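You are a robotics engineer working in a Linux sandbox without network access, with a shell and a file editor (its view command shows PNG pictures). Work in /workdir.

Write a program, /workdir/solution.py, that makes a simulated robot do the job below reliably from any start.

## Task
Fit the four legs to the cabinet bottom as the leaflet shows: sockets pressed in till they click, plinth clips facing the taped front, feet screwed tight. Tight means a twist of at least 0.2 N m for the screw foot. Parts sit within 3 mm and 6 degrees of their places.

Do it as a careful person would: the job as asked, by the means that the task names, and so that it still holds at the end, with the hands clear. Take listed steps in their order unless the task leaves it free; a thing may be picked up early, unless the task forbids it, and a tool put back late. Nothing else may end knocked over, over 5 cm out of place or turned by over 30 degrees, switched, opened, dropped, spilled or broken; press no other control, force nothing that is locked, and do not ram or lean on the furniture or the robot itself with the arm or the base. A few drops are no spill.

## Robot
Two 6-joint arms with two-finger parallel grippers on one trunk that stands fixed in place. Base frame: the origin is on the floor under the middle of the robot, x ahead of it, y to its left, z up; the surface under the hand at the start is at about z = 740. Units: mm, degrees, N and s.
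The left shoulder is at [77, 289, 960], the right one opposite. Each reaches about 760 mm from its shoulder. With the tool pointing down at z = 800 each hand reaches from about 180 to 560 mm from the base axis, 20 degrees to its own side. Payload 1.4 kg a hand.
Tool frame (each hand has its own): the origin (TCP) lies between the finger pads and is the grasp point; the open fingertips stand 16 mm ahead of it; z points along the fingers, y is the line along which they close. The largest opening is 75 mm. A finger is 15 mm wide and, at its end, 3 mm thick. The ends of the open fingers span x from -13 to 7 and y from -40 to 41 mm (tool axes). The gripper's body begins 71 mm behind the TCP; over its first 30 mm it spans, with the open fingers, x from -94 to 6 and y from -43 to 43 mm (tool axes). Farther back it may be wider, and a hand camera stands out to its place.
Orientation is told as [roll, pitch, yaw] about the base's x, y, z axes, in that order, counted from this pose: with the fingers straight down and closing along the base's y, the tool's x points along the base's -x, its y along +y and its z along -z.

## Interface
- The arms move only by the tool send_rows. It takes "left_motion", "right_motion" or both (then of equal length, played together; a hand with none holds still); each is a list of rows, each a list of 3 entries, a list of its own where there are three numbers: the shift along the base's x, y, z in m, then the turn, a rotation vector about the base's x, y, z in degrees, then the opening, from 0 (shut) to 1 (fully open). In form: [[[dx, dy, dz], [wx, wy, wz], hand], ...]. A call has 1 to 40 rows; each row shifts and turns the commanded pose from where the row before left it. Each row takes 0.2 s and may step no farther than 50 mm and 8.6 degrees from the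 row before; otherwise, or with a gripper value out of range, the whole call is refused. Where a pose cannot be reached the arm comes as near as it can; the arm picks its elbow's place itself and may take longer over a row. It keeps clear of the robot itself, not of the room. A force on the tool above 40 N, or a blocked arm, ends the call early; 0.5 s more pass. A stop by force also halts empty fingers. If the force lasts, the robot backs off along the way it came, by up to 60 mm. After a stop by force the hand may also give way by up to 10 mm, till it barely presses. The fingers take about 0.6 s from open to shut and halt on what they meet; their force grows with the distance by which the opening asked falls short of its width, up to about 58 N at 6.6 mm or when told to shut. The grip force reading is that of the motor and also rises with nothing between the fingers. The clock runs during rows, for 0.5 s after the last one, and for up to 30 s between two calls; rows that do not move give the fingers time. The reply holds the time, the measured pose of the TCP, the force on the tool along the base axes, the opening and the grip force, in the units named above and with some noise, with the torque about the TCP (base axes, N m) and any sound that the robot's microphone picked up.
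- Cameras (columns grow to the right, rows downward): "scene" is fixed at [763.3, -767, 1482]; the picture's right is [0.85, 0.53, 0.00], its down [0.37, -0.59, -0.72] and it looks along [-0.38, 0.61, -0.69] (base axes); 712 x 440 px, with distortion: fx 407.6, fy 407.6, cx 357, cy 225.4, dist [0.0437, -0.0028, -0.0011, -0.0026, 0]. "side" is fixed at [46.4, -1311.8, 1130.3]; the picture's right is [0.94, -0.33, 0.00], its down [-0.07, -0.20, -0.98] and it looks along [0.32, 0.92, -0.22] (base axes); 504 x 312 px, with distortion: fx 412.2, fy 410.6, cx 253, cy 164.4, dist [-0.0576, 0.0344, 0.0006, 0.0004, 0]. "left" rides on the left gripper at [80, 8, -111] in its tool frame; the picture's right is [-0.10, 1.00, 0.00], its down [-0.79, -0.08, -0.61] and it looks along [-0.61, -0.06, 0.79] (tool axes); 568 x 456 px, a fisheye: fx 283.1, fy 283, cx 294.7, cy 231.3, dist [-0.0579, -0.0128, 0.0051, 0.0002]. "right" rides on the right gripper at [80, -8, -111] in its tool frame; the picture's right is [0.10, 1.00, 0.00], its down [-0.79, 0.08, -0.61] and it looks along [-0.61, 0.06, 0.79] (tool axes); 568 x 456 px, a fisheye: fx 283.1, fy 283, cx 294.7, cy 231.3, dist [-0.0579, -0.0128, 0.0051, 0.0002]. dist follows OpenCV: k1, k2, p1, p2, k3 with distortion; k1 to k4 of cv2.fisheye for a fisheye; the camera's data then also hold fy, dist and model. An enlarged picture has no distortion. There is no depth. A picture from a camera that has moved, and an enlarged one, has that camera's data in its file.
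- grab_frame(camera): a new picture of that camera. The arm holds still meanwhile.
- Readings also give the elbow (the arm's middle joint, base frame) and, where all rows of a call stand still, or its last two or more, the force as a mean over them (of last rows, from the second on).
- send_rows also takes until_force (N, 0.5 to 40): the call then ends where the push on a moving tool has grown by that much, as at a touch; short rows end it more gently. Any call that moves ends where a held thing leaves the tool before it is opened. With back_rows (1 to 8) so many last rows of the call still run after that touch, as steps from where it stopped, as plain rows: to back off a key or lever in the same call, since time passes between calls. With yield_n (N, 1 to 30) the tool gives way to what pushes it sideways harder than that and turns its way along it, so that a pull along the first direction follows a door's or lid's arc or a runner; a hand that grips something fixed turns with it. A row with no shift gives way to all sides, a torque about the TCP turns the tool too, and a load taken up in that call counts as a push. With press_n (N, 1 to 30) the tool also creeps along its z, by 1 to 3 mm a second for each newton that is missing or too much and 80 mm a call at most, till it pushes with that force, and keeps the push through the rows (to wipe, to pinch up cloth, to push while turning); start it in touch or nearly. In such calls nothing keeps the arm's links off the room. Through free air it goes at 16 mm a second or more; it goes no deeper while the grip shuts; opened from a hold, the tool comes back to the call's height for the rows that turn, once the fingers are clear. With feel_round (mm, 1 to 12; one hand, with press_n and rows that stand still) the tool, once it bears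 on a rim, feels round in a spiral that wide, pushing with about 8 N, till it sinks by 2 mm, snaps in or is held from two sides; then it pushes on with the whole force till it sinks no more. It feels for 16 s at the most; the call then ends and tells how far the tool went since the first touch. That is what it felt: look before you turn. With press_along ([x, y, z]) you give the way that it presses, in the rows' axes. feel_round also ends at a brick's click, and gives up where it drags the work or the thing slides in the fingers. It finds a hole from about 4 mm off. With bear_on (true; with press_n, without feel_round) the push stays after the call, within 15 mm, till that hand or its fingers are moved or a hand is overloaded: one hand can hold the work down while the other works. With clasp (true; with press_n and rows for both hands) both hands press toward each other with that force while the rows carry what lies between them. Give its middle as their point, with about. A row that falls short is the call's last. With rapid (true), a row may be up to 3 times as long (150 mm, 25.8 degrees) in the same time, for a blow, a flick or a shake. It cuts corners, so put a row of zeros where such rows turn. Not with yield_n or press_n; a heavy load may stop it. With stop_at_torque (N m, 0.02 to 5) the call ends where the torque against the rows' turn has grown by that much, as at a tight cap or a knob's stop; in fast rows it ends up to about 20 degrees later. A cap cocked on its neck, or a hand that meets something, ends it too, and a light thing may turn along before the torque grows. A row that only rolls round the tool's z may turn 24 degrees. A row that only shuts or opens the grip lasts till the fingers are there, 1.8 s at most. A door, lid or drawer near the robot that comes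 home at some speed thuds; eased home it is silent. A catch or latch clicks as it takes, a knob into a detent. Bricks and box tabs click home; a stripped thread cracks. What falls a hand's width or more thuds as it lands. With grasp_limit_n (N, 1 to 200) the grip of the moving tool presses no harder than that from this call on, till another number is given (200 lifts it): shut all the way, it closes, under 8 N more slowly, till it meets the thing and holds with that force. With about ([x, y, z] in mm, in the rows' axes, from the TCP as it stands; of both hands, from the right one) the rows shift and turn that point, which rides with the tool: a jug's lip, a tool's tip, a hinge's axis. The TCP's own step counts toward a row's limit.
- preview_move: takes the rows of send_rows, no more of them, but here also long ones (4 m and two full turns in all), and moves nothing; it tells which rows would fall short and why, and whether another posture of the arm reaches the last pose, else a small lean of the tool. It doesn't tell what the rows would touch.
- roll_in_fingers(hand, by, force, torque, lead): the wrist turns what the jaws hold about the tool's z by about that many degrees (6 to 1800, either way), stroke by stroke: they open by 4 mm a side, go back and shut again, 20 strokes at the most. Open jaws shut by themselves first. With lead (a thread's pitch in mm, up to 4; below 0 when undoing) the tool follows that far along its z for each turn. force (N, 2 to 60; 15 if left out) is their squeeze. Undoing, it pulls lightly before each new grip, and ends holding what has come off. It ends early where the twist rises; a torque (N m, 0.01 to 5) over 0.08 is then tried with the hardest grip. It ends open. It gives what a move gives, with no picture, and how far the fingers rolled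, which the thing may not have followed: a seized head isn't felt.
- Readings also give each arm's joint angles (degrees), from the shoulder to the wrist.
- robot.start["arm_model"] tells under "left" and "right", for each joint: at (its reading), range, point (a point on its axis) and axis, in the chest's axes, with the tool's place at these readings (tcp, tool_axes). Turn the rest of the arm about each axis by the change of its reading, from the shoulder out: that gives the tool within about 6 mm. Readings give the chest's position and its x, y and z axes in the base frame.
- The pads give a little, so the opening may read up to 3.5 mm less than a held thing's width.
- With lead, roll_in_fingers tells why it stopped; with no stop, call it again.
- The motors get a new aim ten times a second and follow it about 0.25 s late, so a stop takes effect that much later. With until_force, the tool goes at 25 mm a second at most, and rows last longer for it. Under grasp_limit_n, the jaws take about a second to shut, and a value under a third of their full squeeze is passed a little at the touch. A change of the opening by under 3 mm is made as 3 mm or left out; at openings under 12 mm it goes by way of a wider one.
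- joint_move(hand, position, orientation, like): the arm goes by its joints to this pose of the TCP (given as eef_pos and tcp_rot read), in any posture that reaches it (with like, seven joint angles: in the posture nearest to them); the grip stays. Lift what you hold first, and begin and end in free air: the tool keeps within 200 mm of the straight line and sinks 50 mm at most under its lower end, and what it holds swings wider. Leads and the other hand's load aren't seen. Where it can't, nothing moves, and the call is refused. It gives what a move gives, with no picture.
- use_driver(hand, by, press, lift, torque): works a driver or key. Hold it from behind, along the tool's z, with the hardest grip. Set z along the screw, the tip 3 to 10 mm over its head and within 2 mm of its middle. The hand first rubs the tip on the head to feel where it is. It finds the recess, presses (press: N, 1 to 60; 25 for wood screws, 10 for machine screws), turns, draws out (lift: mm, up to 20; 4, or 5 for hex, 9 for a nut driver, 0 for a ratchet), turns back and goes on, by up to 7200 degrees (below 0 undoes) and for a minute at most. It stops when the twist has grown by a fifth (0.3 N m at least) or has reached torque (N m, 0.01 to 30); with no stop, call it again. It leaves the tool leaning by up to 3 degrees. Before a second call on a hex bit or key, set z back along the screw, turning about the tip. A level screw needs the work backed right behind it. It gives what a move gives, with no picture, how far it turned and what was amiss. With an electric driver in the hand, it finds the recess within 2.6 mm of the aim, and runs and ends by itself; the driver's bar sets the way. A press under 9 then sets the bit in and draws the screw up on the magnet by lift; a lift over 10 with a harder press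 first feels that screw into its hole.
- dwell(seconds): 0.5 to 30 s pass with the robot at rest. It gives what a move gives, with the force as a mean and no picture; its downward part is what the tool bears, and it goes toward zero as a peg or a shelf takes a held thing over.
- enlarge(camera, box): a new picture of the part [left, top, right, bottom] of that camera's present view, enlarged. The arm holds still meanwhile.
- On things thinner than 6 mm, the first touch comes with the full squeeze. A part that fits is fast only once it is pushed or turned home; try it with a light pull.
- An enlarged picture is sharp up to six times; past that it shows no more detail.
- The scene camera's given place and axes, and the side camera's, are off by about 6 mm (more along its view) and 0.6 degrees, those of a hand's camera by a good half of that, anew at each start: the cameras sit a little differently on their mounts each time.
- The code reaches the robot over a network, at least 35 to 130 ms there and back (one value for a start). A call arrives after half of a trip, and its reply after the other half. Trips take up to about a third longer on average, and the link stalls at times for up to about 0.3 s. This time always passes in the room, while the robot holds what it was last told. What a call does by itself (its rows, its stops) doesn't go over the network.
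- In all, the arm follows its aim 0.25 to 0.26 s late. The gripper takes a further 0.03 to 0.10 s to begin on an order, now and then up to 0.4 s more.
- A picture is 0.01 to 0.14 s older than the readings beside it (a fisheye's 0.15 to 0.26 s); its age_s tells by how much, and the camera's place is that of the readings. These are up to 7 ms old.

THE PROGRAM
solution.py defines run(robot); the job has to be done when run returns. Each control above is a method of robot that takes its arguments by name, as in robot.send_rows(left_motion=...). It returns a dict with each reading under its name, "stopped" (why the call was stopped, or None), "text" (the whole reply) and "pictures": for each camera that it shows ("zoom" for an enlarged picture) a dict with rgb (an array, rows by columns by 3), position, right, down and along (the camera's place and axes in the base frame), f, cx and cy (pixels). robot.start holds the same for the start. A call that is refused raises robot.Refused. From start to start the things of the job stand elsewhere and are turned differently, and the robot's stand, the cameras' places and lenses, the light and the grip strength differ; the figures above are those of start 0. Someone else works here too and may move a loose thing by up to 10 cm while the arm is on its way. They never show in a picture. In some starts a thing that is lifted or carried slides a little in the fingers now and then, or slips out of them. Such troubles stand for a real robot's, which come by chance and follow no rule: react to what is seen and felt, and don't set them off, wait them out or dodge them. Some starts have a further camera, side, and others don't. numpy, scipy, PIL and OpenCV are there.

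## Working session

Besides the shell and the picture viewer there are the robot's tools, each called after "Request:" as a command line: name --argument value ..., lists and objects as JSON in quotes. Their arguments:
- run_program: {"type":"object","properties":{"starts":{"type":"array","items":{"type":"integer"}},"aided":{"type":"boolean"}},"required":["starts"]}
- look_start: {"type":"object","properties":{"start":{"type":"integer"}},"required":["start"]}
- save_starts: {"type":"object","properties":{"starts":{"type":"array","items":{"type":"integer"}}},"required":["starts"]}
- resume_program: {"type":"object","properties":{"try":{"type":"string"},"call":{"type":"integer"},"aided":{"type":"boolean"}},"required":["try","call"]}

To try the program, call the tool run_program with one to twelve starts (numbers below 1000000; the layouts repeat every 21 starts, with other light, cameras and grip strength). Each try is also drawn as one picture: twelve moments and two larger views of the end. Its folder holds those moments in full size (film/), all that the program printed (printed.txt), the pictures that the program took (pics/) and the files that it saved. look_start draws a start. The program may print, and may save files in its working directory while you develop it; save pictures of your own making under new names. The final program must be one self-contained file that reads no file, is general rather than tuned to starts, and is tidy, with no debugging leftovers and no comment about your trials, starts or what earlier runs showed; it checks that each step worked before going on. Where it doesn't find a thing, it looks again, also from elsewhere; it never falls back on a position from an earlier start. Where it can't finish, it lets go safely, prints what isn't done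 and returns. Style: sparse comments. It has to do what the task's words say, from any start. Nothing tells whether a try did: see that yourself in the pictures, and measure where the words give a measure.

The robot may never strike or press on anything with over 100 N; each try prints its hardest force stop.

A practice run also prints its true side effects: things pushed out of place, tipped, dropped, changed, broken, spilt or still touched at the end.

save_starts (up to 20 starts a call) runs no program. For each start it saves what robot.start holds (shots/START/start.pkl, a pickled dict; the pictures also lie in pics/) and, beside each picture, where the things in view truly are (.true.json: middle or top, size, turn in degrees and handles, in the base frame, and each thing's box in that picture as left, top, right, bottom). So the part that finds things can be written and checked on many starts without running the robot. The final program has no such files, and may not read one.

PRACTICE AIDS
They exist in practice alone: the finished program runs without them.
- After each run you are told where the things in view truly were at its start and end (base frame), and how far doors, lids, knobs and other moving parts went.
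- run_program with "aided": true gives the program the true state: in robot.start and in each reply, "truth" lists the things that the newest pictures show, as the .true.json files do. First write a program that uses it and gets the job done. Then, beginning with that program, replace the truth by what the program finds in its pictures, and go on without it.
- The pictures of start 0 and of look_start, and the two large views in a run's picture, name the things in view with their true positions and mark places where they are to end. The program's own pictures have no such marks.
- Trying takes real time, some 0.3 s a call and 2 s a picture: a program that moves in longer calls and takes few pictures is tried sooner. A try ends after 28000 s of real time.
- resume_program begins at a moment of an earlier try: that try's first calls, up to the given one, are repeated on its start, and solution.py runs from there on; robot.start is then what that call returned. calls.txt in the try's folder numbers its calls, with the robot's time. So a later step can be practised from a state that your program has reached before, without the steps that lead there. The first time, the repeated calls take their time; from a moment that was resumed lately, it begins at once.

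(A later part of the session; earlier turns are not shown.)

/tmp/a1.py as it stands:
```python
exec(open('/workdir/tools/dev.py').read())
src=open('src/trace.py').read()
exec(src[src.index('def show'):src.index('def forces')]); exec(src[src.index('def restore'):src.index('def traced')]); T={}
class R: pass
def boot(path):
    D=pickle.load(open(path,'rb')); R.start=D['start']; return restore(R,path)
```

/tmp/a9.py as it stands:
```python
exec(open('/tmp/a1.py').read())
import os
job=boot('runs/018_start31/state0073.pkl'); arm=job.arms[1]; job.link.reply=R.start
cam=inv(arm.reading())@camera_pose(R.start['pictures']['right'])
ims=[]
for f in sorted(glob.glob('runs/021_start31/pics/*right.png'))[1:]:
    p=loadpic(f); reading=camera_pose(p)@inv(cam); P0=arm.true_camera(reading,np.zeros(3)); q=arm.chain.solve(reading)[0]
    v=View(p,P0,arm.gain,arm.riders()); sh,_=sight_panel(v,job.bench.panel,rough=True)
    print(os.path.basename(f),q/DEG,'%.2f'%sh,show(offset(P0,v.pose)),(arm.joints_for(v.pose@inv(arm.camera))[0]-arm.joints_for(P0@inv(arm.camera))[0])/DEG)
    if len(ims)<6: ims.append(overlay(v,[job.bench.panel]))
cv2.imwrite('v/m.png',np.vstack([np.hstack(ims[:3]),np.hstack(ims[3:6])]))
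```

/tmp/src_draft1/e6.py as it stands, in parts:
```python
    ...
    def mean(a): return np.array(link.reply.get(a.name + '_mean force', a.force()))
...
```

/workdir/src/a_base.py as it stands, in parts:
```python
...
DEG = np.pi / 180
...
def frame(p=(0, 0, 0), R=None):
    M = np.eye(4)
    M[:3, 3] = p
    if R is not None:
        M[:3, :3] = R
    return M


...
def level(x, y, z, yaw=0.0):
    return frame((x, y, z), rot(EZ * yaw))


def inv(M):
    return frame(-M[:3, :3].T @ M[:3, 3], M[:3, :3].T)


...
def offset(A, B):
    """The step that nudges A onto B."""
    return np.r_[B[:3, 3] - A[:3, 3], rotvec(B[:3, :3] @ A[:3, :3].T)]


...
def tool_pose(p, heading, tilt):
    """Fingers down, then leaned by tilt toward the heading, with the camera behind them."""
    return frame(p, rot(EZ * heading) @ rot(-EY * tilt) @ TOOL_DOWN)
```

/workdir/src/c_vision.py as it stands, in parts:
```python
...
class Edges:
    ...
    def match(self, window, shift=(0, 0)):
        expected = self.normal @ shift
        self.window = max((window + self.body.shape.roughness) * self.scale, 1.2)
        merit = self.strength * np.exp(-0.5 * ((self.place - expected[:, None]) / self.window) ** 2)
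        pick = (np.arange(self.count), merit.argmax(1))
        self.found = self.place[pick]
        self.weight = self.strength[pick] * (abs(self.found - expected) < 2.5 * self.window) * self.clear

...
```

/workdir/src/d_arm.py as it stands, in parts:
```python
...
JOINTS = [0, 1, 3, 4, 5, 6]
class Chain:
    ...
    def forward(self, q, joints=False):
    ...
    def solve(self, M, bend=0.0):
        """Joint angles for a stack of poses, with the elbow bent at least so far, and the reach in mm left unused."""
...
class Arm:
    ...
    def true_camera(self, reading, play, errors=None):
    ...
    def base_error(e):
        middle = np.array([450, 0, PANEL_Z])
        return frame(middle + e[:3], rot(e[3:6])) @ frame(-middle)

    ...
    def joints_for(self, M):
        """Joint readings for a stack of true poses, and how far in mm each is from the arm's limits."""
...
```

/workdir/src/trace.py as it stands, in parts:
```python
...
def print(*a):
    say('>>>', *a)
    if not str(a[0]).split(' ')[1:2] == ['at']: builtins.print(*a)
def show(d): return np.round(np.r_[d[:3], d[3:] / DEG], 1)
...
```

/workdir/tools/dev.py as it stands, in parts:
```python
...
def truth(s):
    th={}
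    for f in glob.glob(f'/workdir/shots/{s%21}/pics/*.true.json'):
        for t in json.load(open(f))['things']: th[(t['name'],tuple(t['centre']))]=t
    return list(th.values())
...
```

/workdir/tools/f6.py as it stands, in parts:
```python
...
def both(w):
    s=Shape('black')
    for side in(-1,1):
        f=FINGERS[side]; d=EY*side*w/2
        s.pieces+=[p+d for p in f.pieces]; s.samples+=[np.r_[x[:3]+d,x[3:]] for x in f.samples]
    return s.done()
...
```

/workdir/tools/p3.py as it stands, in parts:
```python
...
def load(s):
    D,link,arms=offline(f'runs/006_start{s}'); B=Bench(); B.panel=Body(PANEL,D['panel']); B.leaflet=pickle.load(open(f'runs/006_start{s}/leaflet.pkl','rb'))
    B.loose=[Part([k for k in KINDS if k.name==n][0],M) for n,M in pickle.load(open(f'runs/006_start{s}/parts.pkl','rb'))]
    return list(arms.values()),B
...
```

Request:
run_program --starts '[31]' --aided true

```text
start 31: the program ran to its end; ended at 66 s after 56 calls; force stops 0; side effects: none; picture: runs/021_start31/film.png
truly, at the start (base frame, mm): bottom panel middle [433.0, -17.0, 749.0], turned -84.0 degrees; leg tube middle [276.0, -225.0, 788.0], turned -112.0 degrees; leg tube middle [402.0, -293.0, 797.0], turned 100.0 degrees; leg tube middle [630.0, -363.0, 788.0], turned 35.0 degrees; leg tube middle [639.0, -258.0, 756.0], turned 90.0 degrees; plinth clip middle [337.0, 361.0, 759.0], turned -85.0 degrees; plinth clip middle [345.0, 266.0, 759.0], turned -85.0 degrees; leg socket middle [529.0, 377.0, 770.0], turned -85.0 degrees; leg socket middle [537.0, 282.0, 770.0], turned -85.0 degrees; leg socket middle [432.0, 369.0, 770.0], turned -85.0 degrees; leg socket middle [439.0, 274.0, 770.0], turned -85.0 degrees; screw foot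 middle [336.0, -325.0, 771.0], turned -90.0 degrees; screw foot middle [392.0, -450.0, 762.0], turned 169.0 degrees; screw foot middle [468.0, -325.0, 771.0], turned -90.0 degrees; screw foot middle [530.0, -428.0, 771.0], turned -82.0 degrees; leg board middle [435.0, -310.0, 749.0], turned -90.0 degrees
truly, at the end (base frame, mm): bottom panel middle [433.0, -17.0, 749.0], turned -84.0 degrees; leg tube middle [276.0, -225.0, 788.0], turned -112.0 degrees; leg tube middle [402.0, -293.0, 797.0], turned 100.0 degrees; leg tube middle [630.0, -363.0, 788.0], turned 35.0 degrees; leg tube middle [639.0, -258.0, 756.0], turned 90.0 degrees; plinth clip middle [337.0, 361.0, 759.0], turned -85.0 degrees; plinth clip middle [345.0, 266.0, 759.0], turned -85.0 degrees; leg socket middle [529.0, 377.0, 770.0], turned -85.0 degrees; leg socket middle [537.0, 282.0, 770.0], turned -85.0 degrees; leg socket middle [432.0, 369.0, 770.0], turned -85.0 degrees; leg socket middle [439.0, 274.0, 770.0], turned -85.0 degrees; screw foot middle [336.0, -325.0, 771.0], turned -90.0 degrees; screw foot middle [392.0, -450.0, 762.0], turned 169.0 degrees; screw foot middle [468.0, -325.0, 771.0], turned -90.0 degrees; screw foot middle [530.0, -428.0, 771.0], turned -82.0 degrees; leg leaflet middle [768.0, -38.0, 873.0], turned -83.0 degrees
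```

```bash
cd /workdir && cut -c1-170 runs/021_start31/dev.txt; sed -i 's/020_start31/021_start31/' /tmp/a9.py; python3 /tmp/a9.py
```

```text
GOAL (15, 58, 31, 70, 90, 0)
end 6.6 [15.  56.6 35.1 67.6 89.8  0. ] [572.9, -162.2, 918.0] [-9.8, -3.2, -4.0] [0.02, -0.09, -0.05] None
    7.8 [15.  56.6 35.  67.6 89.8  0. ] [572.7, -162.3, 918.2] [-8.4, -3.6, -3.8] [0.02, -0.13, -0.01] None
    9.0 [15.  56.6 34.6 67.6 89.8  0. ] [574.2, -161.9, 920.6] [-8.5, -2.8, -2.5] [0.06, -0.12, -0.05] None
GOAL (15, 54, 38, 70, 90, 0)
end 16.4 [15.1 54.5 38.  69.9 89.8  0.1] [555.3, -165.6, 920.2] [-3.0, -0.7, -2.1] [0.08, -0.02, -0.03] None
    17.6 [15.2 55.  37.1 70.4 89.8  0.1] [555.8, -164.9, 920.3] [-8.6, -2.4, -2.8] [0.01, -0.11, 0.0] None
    18.8 [15.2 55.  37.  70.4 89.8  0.1] [555.8, -164.9, 920.4] [-8.7, -2.2, -3.1] [0.06, -0.08, -0.07] None
GOAL (15, 50, 45, 70, 90, 0)
end 25.9 [15.2 49.9 46.3 69.4 90.3  0. ] [532.5, -172.7, 919.6] [-8.0, -2.1, -3.3] [0.06, -0.08, 0.0] None
    27.0 [15.2 49.9 45.9 69.4 90.3  0. ] [534.1, -172.3, 921.4] [-6.1, -2.7, -2.9] [0.08, -0.08, -0.02] None
    28.2 [15.2 49.9 45.9 69.4 90.3  0. ] [534.1, -172.2, 921.5] [-7.6, -2.0, -3.7] [0.04, -0.06, -0.02] None
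GOAL (15, 44, 56, 66, 90, 0)
end 35.1 [14.9 44.1 56.  65.3 89.8 -0.2] [517.7, -177.8, 922.3] [-1.6, -0.4, 0.0] [0.06, -0.05, -0.04] None
    36.3 [14.9 44.1 55.9 65.3 89.7 -0.2] [517.7, -177.7, 922.3] [-2.1, -0.8, -0.8] [0.02, -0.04, -0.05] None
    37.5 [14.9 44.1 55.9 65.3 89.7 -0.2] [517.7, -177.7, 922.3] [-2.2, -1.3, -0.4] [-0.02, -0.04, -0.01] None
GOAL (15, 50, 33, 70, 90, 0)
end 44.6 [15.1 48.5 34.9 68.2 90.2  0. ] [571.5, -162.8, 990.1] [-12.4, -3.8, -5.8] [0.06, -0.11, -0.02] None
    45.8 [15.1 48.5 34.7 68.5 90.2  0. ] [570.8, -162.9, 990.8] [-11.8, -3.9, -5.6] [0.0, -0.13, 0.04] None
    47.0 [15.1 48.5 34.4 68.5 90.2  0. ] [571.5, -162.8, 992.3] [-11.3, -2.5, -4.6] [0.06, -0.09, -0.02] None
GOAL (15, 44, 56, 83, 90, 0)
end 53.9 [14.9 44.1 56.  81.2 90.2  0.3] [452.8, -196.2, 926.8] [-3.5, -1.4, -2.2] [0.07, -0.16, -0.08] None
    55.0 [14.9 44.1 56.  81.2 90.2  0.3] [452.8, -196.2, 926.8] [-4.4, -1.1, -1.0] [0.08, -0.21, -0.03] None
    56.2 [14.9 44.1 56.  81.2 90.2  0.3] [452.9, -196.2, 926.8] [-3.6, -0.1, -2.5] [0.06, -0.17, -0.01] None
GOAL (15, 56, 31, 60, 90, 0)
end 63.5 [15.1 55.6 31.  57.8 89.9  0.3] [622.5, -147.7, 961.8] [4.7, -0.1, 1.1] [0.08, -0.1, 0.05] None
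    64.6 [15.1 55.8 32.  58.5 89.8  0.3] [617.7, -149.1, 953.6] [-10.0, -4.2, -3.2] [0.04, -0.14, -0.04] None
    65.8 [15.1 55.8 31.5 58.4 89.8  0.3] [618.9, -148.6, 956.4] [-8.3, -2.1, -2.2] [0.04, -0.11, 0.0] None
005_right.png [15.01 57.03 34.2  68.15 89.85  0.03] 0.97 [-15.7  -6.4 -23.2  -1.6   6.5  -0.1] [-0.28 -1.34 10.23 -2.23 -0.17 -0.12]
007_right.png [15.01 57.02 33.86 68.16 89.86  0.01] 0.97 [-9.  -4.9 -8.2 -0.1  1.2 -0.1] [-0.32 -3.83  9.33 -4.37 -0.27 -0.14]
009_right.png [15.01 57.02 33.69 68.09 89.83  0.02] 0.97 [-8.6 -4.6 -4.6  0.1  0.  -0.1] [-0.29 -4.71  9.74 -5.06 -0.18 -0.13]
014_right.png [15.19 54.87 37.85 70.3  89.9   0.04] 0.98 [-11.   -5.2 -14.5  -1.    4.5  -0.4] [-0.36 -1.08  7.11 -1.41 -0.23  0.1 ]
017_right.png [15.17 55.3  36.4  70.72 89.8   0.1 ] 0.97 [-6.6 -4.2 -4.   0.2 -0.  -0.1] [-0.32 -3.63  7.54 -3.97 -0.27 -0.17]
019_right.png [15.17 55.33 36.34 70.74 89.8   0.1 ] 0.97 [-6.6 -4.3 -4.5  0.3 -0.  -0.1] [-0.34 -3.69  7.75 -4.16 -0.35 -0.2 ]
024_right.png [15.18 50.24 45.26 69.76 90.29 -0.  ] 0.98 [-4.7 -3.  -4.5 -0.1  1.1 -0.1] [-0.25 -1.14  3.5  -1.23 -0.17 -0.09]
026_right.png [15.18 50.23 45.22 69.74 90.29  0.  ] 0.98 [-3.  -2.4 -1.8  0.1  0.1 -0.1] [-0.23 -1.31  2.78 -1.39 -0.16 -0.1 ]
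029_right.png [15.18 50.25 45.14 69.77 90.29 -0.  ] 0.98 [-3.  -2.5 -2.   0.1  0.1 -0.1] [-0.24 -1.31  2.82 -1.42 -0.19 -0.1 ]
034_right.png [14.91 44.35 55.44 65.54 89.78 -0.14] 0.98 [-1.5 -2.4 -1.1  0.1  0.1 -0.1] [-0.29 -0.59  1.29 -0.62 -0.15 -0.13]
036_right.png [14.92 44.36 55.45 65.52 89.78 -0.13] 0.98 [-1.5 -2.4 -0.9  0.1  0.1 -0.1] [-0.28 -0.58  1.22 -0.56 -0.14 -0.15]
038_right.png [14.92 44.36 55.42 65.55 89.78 -0.13] 0.98 [-1.6 -2.4 -1.   0.1  0.1 -0.1] [-0.28 -0.61  1.3  -0.62 -0.13 -0.14]
043_right.png [15.08 48.89 34.07 68.81 90.21  0.06] 0.97 [-10.8  -5.5 -25.7  -1.5   6.4  -0.1] [-0.35 -0.96  9.67 -2.15 -0.31 -0.17]
046_right.png [15.08 48.84 33.76 68.89 90.2   0.08] 0.97 [-6.8 -4.8 -7.9  0.   0.9 -0.1] [-0.41 -3.6   8.5  -4.   -0.38 -0.19]
048_right.png [15.09 48.87 33.69 68.9  90.2   0.08] 0.97 [-6.7 -4.8 -5.3  0.3 -0.1 -0.1] [-0.42 -4.42  9.03 -4.83 -0.39 -0.18]
053_right.png [14.89 44.34 55.56 81.36 90.26  0.33] 0.95 [-0.7 -1.4 -0.4  0.1 -0.2 -0.1] [-0.2  -0.44  0.75 -0.5  -0.08 -0.07]
055_right.png [14.89 44.33 55.57 81.35 90.26  0.33] 0.95 [-1.  -1.4 -0.4  0.1 -0.2 -0.2] [-0.19 -0.53  0.87 -0.58 -0.06 -0.04]
057_right.png [14.89 44.32 55.57 81.34 90.26  0.33] 0.95 [-0.9 -1.4 -0.5  0.1 -0.2 -0.2] [-0.2  -0.52  0.88 -0.59 -0.08 -0.05]
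062_right.png [15.12 56.15 30.49 58.3  89.92  0.34] 0.97 [-18.7  -7.8 -28.9  -1.8   7.3  -0.3] [-0.36 -2.09 12.14 -2.54 -0.23 -0.02]
065_right.png [15.11 56.36 30.74 59.13 89.88  0.35] 0.97 [-12.7  -6.2 -14.8  -0.5   2.7  -0.2] [-0.35 -4.33 11.96 -4.88 -0.26 -0.08]
067_right.png [15.11 56.17 30.69 58.92 89.87  0.35] 0.97 [-10.1  -5.6  -6.7   0.2   0.1  -0.2] [-0.38 -5.99 12.55 -6.53 -0.31 -0.09]
```

```bash
cd /workdir && cat > /tmp/a10.py <<'E'
exec(open('/tmp/a1.py').read())
import re
np.set_printoptions(precision=1,suppress=True,linewidth=220)
for d in sorted(glob.glob('runs/018_start*')):
    L=pickle.load(open(d+'/log.pkl','rb')); last={}; r0=None
    for n,name,k,r in L:
        if 'left_eef_pos' in r: r0=r
        if name in('enlarge','grab_frame'): last[n]=(k['camera'],np.array(r0[k['camera']+'_joint angles'])[JOINTS],r0[k['camera']+'_ft_force'])
    for line in open(d+'/dev.txt'):
        m=re.match(r'\s*(\d+)\s+\d+\s+(fitted|seat) \[([^\]]*)\] (\S+)(.*)',line)
        if m and int(m[1]) in last:
            h,q,F=last[int(m[1])]; o=np.array(m[3].split(),float); u=np.array([np.cos(q[0]*DEG),np.sin(q[0]*DEG)])
            if q[2]<46: print(d[-2:],m[1],h[0],m[2],q,'radial %.1f z %.1f'%(o[:2]@u,o[2]),m[4],F)
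E
python3 /tmp/a10.py
```

```text
21 110 l fitted [41.6 67.3 39.9 33.9 96.1  3.1] radial 0.9 z 1.4 0.96 [-8.5, 8.0, -1.2]
21 306 r seat [ 35.1  56.6  45.5  30.1  68.9 -22.3] radial -1.1 z 1.5 0.88 [-2.6, -1.3, -1.8]
21 313 r fitted [ 42.   55.3  42.7  31.1 105.1  10.4] radial 3.1 z 13.0 0.52 [-2.6, -1.5, -0.9]
21 320 l fitted [ 31.2  54.3  40.7  69.4 132.9  62.1] radial 2.7 z 13.0 0.40 [0.1, 1.3, 0.3]
21 444 l fitted [ 31.6  55.2  38.3  71.5 133.3  62.6] radial 0.4 z 16.6 0.85 [-10.2, 9.0, -2.7]
24 331 r fitted [ 12.6  56.   41.5  57.   37.9 -57.4] radial -1.6 z 16.7 0.85 [-3.3, 0.3, -0.1]
24 384 l fitted [ 30.   57.4  32.1  78.9 132.7  79.1] radial -1.1 z 17.2 0.89 [-2.5, 1.9, -0.6]
24 492 r fitted [ 53.4  54.6  30.9  87.6  77.7 -94.7] radial 1.2 z 17.3 0.78 [2.0, 2.6, 1.3]
24 498 r fitted [ 53.1  53.8  28.9  87.5  78.7 -94.5] radial -1.2 z 17.3 0.79 [-0.1, -0.5, -0.4]
24 500 r fitted [ 53.3  53.6  32.6  88.2  77.9 -94.9] radial -1.4 z 17.1 0.77 [2.6, 2.7, 1.0]
24 539 r fitted [51.9 57.5 29.7 86.  94.7 29.4] radial 3.2 z 2.0 0.87 [-3.1, -2.0, -0.4]
25 259 r fitted [ 10.   54.8  42.4  62.3  36.7 -65. ] radial -2.1 z 16.5 0.84 [-11.9, 0.4, -1.7]
25 317 l fitted [ 30.7  56.4  33.3  78.1 125.2  72.9] radial -1.0 z 16.7 0.90 [-2.1, 2.8, -1.2]
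25 420 r fitted [ 53.7  48.2  43.9  87.9  83.  -77.3] radial -0.7 z 16.4 0.80 [-1.5, -2.1, 0.6]
25 451 r fitted [49.7 58.3 29.3 87.8 89.8 11.6] radial 0.0 z 1.1 0.86 [-0.1, 0.5, 0.6]
27 335 l fitted [ 29.6  59.7  29.4  78.1 137.2  74.7] radial -0.8 z 17.5 0.93 [-2.4, 2.3, -0.7]
28 296 r fitted [ 25.4  55.4  41.8  39.  115.1  22.6] radial -2.7 z 16.3 0.93 [-1.6, -0.9, -0.6]
28 389 l fitted [ 29.2  56.8  42.9  40.9 138.9  44. ] radial -3.1 z 17.4 0.82 [-2.7, 1.7, -0.2]
29 87 l fitted [32.3 66.1 45.9 27.5 94.5  5.8] radial 0.6 z 1.6 0.96 [0.4, 0.4, -0.5]
29 300 r fitted [ 17.2  57.7  35.6  55.5  45.1 -51.7] radial -0.4 z 16.9 0.86 [1.6, 0.4, 0.5]
29 364 l fitted [ 23.4  58.5  30.9  84.3 131.8  72.7] radial -1.9 z 17.5 0.90 [-5.8, 5.2, -0.4]
29 369 l fitted [ 23.9  58.6  27.3  86.4 131.1  72.9] radial -2.4 z 15.9 0.89 [0.5, 0.6, 1.7]
29 371 l fitted [ 23.4  58.6  30.8  84.8 131.6  73.3] radial -0.8 z 18.3 0.92 [-2.6, 1.6, 0.0]
29 376 l fitted [ 23.6  59.2  26.7  87.2 130.9  72.8] radial -1.1 z 18.0 0.90 [5.5, -2.4, 2.6]
29 378 l fitted [ 23.4  60.9  25.7  87.2 131.8  73.1] radial 0.3 z 19.1 0.91 [2.1, -0.6, 1.1]
31 288 r fitted [ 15.   57.1  31.2  73.5  50.  -77.3] radial 0.8 z 15.8 0.12 [-12.4, -1.1, -5.8]
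34 309 l fitted [ 25.7  57.1  43.3  36.5 134.6  42.4] radial 0.6 z 16.0 0.76 [-3.3, 2.5, -1.0]
34 542 l fitted [37.6 49.2 41.8 86.6 92.7 77.8] radial 0.6 z 16.8 0.88 [-2.7, 3.2, -0.4]
34 571 l fitted [41.6 57.8 29.1 85.9 87.3 -7.5] radial 1.0 z 1.3 0.80 [-4.6, 2.8, -1.9]
36 369 l fitted [ 29.6  56.2  41.9  51.3 136.7  46.7] radial -4.2 z 16.5 0.88 [-1.3, 1.1, -1.1]
36 418 l fitted [ 29.9  56.   45.9  46.9 136.5  46.1] radial -4.5 z 0.9 0.91 [-2.6, 2.1, -0.3]
38 314 l fitted [ 28.7  57.   44.7  35.5 136.1  36.3] radial -2.4 z 16.2 0.86 [-2.1, 1.9, -0.3]
38 541 r fitted [30.8 52.6 40.1 88.  89.8  5.5] radial -1.5 z -0.3 0.86 [-2.5, -2.0, -0.6]
39 81 l seat [ 28.6  68.4  45.7  25.7 107.2  19. ] radial -0.1 z 1.4 0.96 [-0.3, 0.3, 1.3]
39 91 l fitted [ 28.4  66.5  43.3  28.7 107.2  19.2] radial -1.6 z 2.4 0.94 [0.4, 0.0, -0.8]
39 318 r fitted [ 35.2  58.2  39.   28.6 115.1  18.6] radial 0.2 z 16.7 0.86 [-3.3, -2.0, -0.5]
39 499 l fitted [35.  54.8 34.9 86.7 87.4 -7. ] radial -0.6 z 0.8 0.71 [-1.8, 1.6, -1.0]
40 94 l fitted [ 44.4  62.2  45.7  35.7 101.   16.2] radial -1.4 z 1.6 0.96 [4.2, -4.2, -1.2]
```

```bash
cd /workdir && cat > /tmp/a11.py <<'E'
exec(open('/tmp/a1.py').read())
np.set_printoptions(precision=1,suppress=True,linewidth=220)
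for d in sorted(glob.glob('runs/018_start*')):
    job=boot(sorted(glob.glob(d+'/state*.pkl'))[0]); L=pickle.load(open(d+'/log.pkl','rb'))
    tp=[t for n,_,_,r in L[:12] for t in (r.get('truth') or []) if 'panel' in t['name']]
    if not tp: tp=[t for t in truth(int(d[-2:])) if 'panel' in t['name']]
    t=tp[0]; W=level(*t['centre'][:2],758,t['yaw']*DEG)@inv(job.bench.panel.pose)
    for a in job.arms:
        errs=np.array([show(offset(rd,W@a.true_camera(rd,pl)@inv(a.camera))) for rd,pl,_,_ in a.sights])
        rd0=a.sights[0][0]; q=a.chain.solve(rd0)[0]
        base=show(offset(frame(a.chain.base),W@a.base_error(a.errors)@frame(a.chain.base)))
        print(d[-2:],a.name[0],'d',a.errors[13:18]/DEG,'base',base,'tcp err mean',errs.mean(0),'sd',errs.std(0))
E
python3 /tmp/a11.py
```

```text
21 l d [ 0.4 -0.3 -1.6 -1.9  2. ] base [-5.6  5.  -2.3  0.1 -0.6  0.3] tcp err mean [-2.8 -0.6  1.4 -2.6 -0.8  1.6] sd [1.7 1.5 3.2 0.6 0.5 0.6]
21 r d [ 1.  -0.2  1.6  0.7  3.9] base [ 4.8 -0.2 -4.8 -0.2 -1.3 -0. ] tcp err mean [-1.7 -3.  -4.1 -0.9  1.5 -3.4] sd [2.8 2.5 1.7 1.1 1.7 0.5]
24 l d [ 0.2 -0.1  1.4  0.7 -4. ] base [ 4.7 -3.6 -3.5  0.1 -0.5 -0.1] tcp err mean [ 2.3  0.4 -2.8  2.2 -0.4 -3.2] sd [2.3 2.7 1.8 1.1 1.  0.5]
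24 r d [ 0.6  0.1  0.6  1.  -0.6] base [ 4.1  0.2 -4.2  0.  -1.3  0.5] tcp err mean [ 0.9 -0.9 -3.3 -1.6 -0.7  0.8] sd [1.1 1.5 1.4 0.3 0.4 0.3]
25 l d [ 1.2 -0.3  0.3  2.1 -2. ] base [-0.5 -6.5 -3.  -0.  -1.4 -0.3] tcp err mean [ 0.7 -2.  -1.3  2.8 -1.7 -1.4] sd [1.8 1.7 2.4 0.6 0.5 0.8]
25 r d [ 0.4 -0.8 -1.2  1.5  3.3] base [-5.3 -4.5 -3.  -0.2 -0.6  1.1] tcp err mean [-1.5  2.4  0.9 -0.  -2.  -1.9] sd [2.3 2.9 2.4 1.6 1.2 0.4]
27 l d [ 0.2 -0.5  2.1  1.2 -0.1] base [ 6.1 -1.3 -6.3  0.3 -0.5 -0.2] tcp err mean [ 0.2  3.1 -3.7  1.9  0.8 -0. ] sd [1.9 2.2 2.2 0.5 0.7 0.4]
27 r d [ 0.6 -0.4 -0.7  1.6 -0.2] base [-3.4  1.1 -3.3 -0.1 -1.   0.7] tcp err mean [-1.4  3.6 -0.7 -1.3 -1.9  0.5] sd [1.  1.3 2.3 0.5 0.3 0.4]
28 l d [-0.1  0.4  0.9  0.3 -0.3] base [ 2.6 -3.3 -2.4  0.2 -0.4  0.3] tcp err mean [-0.7  1.  -2.2  1.   0.4  0.1] sd [1.2 1.7 1.5 0.4 0.2 0.2]
28 r d [ 0.4  0.1 -1.5 -0.3 -0.2] base [-3.8 -2.6 -1.5 -0.1 -0.8  0.2] tcp err mean [-1.4  0.8  0.6  0.4 -1.5  0.5] sd [1.4 1.  1.6 0.3 0.4 0.2]
29 l d [ 0.4 -0.6 -4.1  2.5  1.9] base [-19.   -1.3   0.8  -0.1  -0.2  -0.5] tcp err mean [-3.5 -5.3  3.7 -0.  -4.4  1.7] sd [2.  5.2 4.3 1.8 0.8 0.6]
29 r d [ 0.6 -0.3  2.2  1.9  1.5] base [ 8.8  0.9 -3.3 -0.2 -0.7  0.6] tcp err mean [ 2.  -4.1 -4.7 -2.4  0.9 -1.2] sd [2.  2.3 2.7 0.7 1.2 0.4]
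31 l d [ 0.7  0.1  3.9  0.5 -0.1] base [15.1  1.4 -5.2  0.  -1.  -0.3] tcp err mean [-0.2  7.6 -7.1  2.4  3.  -0.3] sd [3.2 4.7 4.  1.1 0.8 0.3]
31 r d [ 0.4  0.8  4.5  0.6 -6.2] base [24.7  4.9 -4.3  0.1 -0.9  0.4] tcp err mean [ 8.3 -7.8 -9.3 -4.6  1.7  5. ] sd [4.3 8.3 6.4 3.  1.5 1.1]
34 l d [ 0.5  0.   1.3  1.7 -3.5] base [ 7.8 -0.9 -4.9  0.1 -1.2 -0.8] tcp err mean [ 2.4  1.5 -3.4  3.  -0.7 -3.3] sd [2.3 3.3 2.3 1.  0.9 0.8]
34 r d [ 0.6  0.3 -1.7 -2.7 -1.2] base [-7.3  0.5  0.3 -0.2 -0.8 -1.1] tcp err mean [-3.2  2.2  1.2  1.9 -0.5  0.9] sd [1.8 1.8 3.3 0.6 1.1 0.6]
36 l d [ 0.  -0.1 -2.5 -0.6  0.8] base [-10.3  -0.5  -2.4   0.1  -0.5   0.4] tcp err mean [-2.6 -3.8  2.8 -1.7 -2.   0.9] sd [1.3 2.5 2.6 0.8 0.4 0.2]
36 r d [0.6 0.5 0.1 0.3 0.4] base [ 4.5 -0.5 -3.2  0.1 -1.2  0.2] tcp err mean [ 0.5 -1.2 -1.8 -0.6 -0.1 -0.2] sd [0.9 1.8 0.8 0.2 0.3 0.2]
38 l d [ 0.   0.1 -0.9 -1.  -0.1] base [-4.3  0.5 -1.5  0.4 -0.5  0.3] tcp err mean [-2.4 -0.5 -0.1 -0.7 -0.6  0.1] sd [0.8 1.  1.7 0.2 0.4 0.3]
38 r d [ 0.9  0.2 -0.2 -0.5 -0.8] base [ 0.7 -0.5 -1.  -0.2 -1.1 -0.1] tcp err mean [-0.6 -1.1 -1.5 -0.4 -0.4  0.7] sd [0.7 0.9 1.4 0.7 0.4 0.2]
39 l d [ 0.5 -0.2 -0.5  0.4  0.8] base [-3.3 -2.1 -3.   0.2 -0.8  0.1] tcp err mean [-1.6 -1.6 -1.1  0.2 -1.1  0.9] sd [0.8 1.  1.1 0.4 0.4 0.2]
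39 r d [0.6 0.2 3.5 1.3 1.4] base [16.7  2.  -5.1 -0.1 -1.1  0.3] tcp err mean [ 2.9 -4.3 -6.5 -2.1  2.5 -1.1] sd [3.  5.1 3.9 1.3 1.4 0.4]
40 l d [ 1.   0.3 -0.7 -2.8 -3.5] base [-2.5  0.1 -1.   0.2 -1.3  1. ] tcp err mean [-1.3 -0.2 -0.4 -1.  -0.7 -2.4] sd [2.5 1.8 3.9 1.7 2.  0.7]
40 r d [ 0.6 -0.3 -2.9 -0.4 -1.1] base [-12.4   0.8  -0.2   0.2  -0.6  -0.1] tcp err mean [-2.9  6.2  2.9  1.5 -2.8  0.9] sd [1.8 2.2 2.9 0.5 0.8 0.2]
```

```bash
cd /workdir
cat > /tmp/a11.py <<'E'
exec(open('/tmp/a1.py').read())
np.set_printoptions(precision=1,suppress=True,linewidth=220)
X=[]
for d in sorted(glob.glob('runs/018_start*')):
    job=boot(sorted(glob.glob(d+'/state*.pkl'))[0]); L=pickle.load(open(d+'/log.pkl','rb'))
    tp=[t for n,_,_,r in L[:12] for t in (r.get('truth') or []) if 'panel' in t['name']]
    if not tp: tp=[t for t in truth(int(d[-2:])) if 'panel' in t['name']]
    t=tp[0]; W=level(*t['centre'][:2],758,t['yaw']*DEG)@inv(job.bench.panel.pose)
    for a in job.arms:
        base=show(offset(frame(a.chain.base),W@a.base_error(a.errors)@frame(a.chain.base)))
        out=[]
        for z in (800,900):
            q=a.chain.solve(tool_pose(a.chain.base*(1,1,0)+(350,0,z),0,0))[0]
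            out.append(offset(a.chain.forward(q+a.errors[12:18]),a.chain.forward(q))[:3])
        print(d[-2:],a.name[0],base[:3],*out); X.append([base[0],out[0][0],out[1][0]])
X=np.array(X); print((X[:,1:]-X[:,:1]).mean(0),(X[:,1:]-X[:,:1]).std(0))
print(a.chain.links,a.chain.wrist,a.chain.zero/DEG,a.chain.signs,a.chain.shoulder,a.chain.base)
E
python3 /tmp/a11.py
```

```text
21 l [-5.6  5.  -2.3] [-7.9  7.1  2.1] [-8.   7.1  1.9]
21 r [ 4.8 -0.2 -4.8] [ 8.1 -1.1  3.7] [ 6.6 -1.1  3.6]
24 l [ 4.7 -3.6 -3.5] [ 5.4 -5.2 -0.5] [ 5.2 -5.2 -0.6]
24 r [ 4.1  0.2 -4.2] [4.7 3.4 3.4] [3.5 3.4 3.5]
25 l [-0.5 -6.5 -3. ] [ 2.6 -7.6  5.5] [ 1.  -7.6  5.4]
25 r [-5.3 -4.5 -3. ] [-9.1  1.9  0.8] [-8.7  1.9  0.4]
27 l [ 6.1 -1.3 -6.3] [ 6.6 -3.6 -1.9] [ 6.8 -3.6 -2.2]
27 r [-3.4  1.1 -3.3] [-4.2  4.9  2.8] [-4.7  4.9  2.6]
28 l [ 2.6 -3.3 -2.4] [ 5.7 -1.1 -0.2] [ 5.4 -1.1 -0. ]
28 r [-3.8 -2.6 -1.5] [-4.4 -0.7  3.6] [-5.2 -0.7  3.6]
29 l [-19.   -1.3   0.8] [-19.9  -5.7   3. ] [-19.8  -5.7   2.6]
29 r [ 8.8  0.9 -3.3] [8.6 4.4 0.5] [8.  4.4 0.3]
31 l [15.1  1.4 -5.2] [18.8 -1.6  0.6] [17.4 -1.6  0.7]
31 r [24.7  4.9 -4.3] [24.5  6.5 -0.2] [22.7  6.5  0.3]
34 l [ 7.8 -0.9 -4.9] [ 6.9 -7.5  1.7] [ 6.  -7.5  1.7]
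34 r [-7.3  0.5  0.3] [-3.6 -7.   5.5] [-5.1 -7.   5.7]
36 l [-10.3  -0.5  -2.4] [-11.    2.4   1.4] [-10.9   2.4   1.3]
36 r [ 4.5 -0.5 -3.2] [4.9 0.5 4.7] [3.3 0.5 5. ]
38 l [-4.3  0.5 -1.5] [-2.7  2.8  1. ] [-2.9  2.8  1.1]
38 r [ 0.7 -0.5 -1. ] [ 3.2 -0.9  5.8] [ 1.4 -0.9  5.9]
39 l [-3.3 -2.1 -3. ] [-2.1 -0.4  2.9] [-2.8 -0.4  2.7]
39 r [16.7  2.  -5.1] [17.4  2.8  0.8] [16.   2.8  0.9]
40 l [-2.5  0.1 -1. ] [1.5 5.4 6.9] [-0.6  5.4  7.1]
40 r [-12.4   0.8  -0.2] [-12.7  -0.5   4.4] [-13.3  -0.5   4.2]
[ 0.8 -0.1] [2.  1.6]
(263.9411676870435, 252.2572892901214, 73.93229092998625) [ -43.9   -0.  -166.3] [  0.    0.   13.7 -13.8  90.   -0. ] [ 1.  1.  1.  1. -1.  1.] (20.050436404228215, np.float64(959.9)) [  60. -300.  919.]
```

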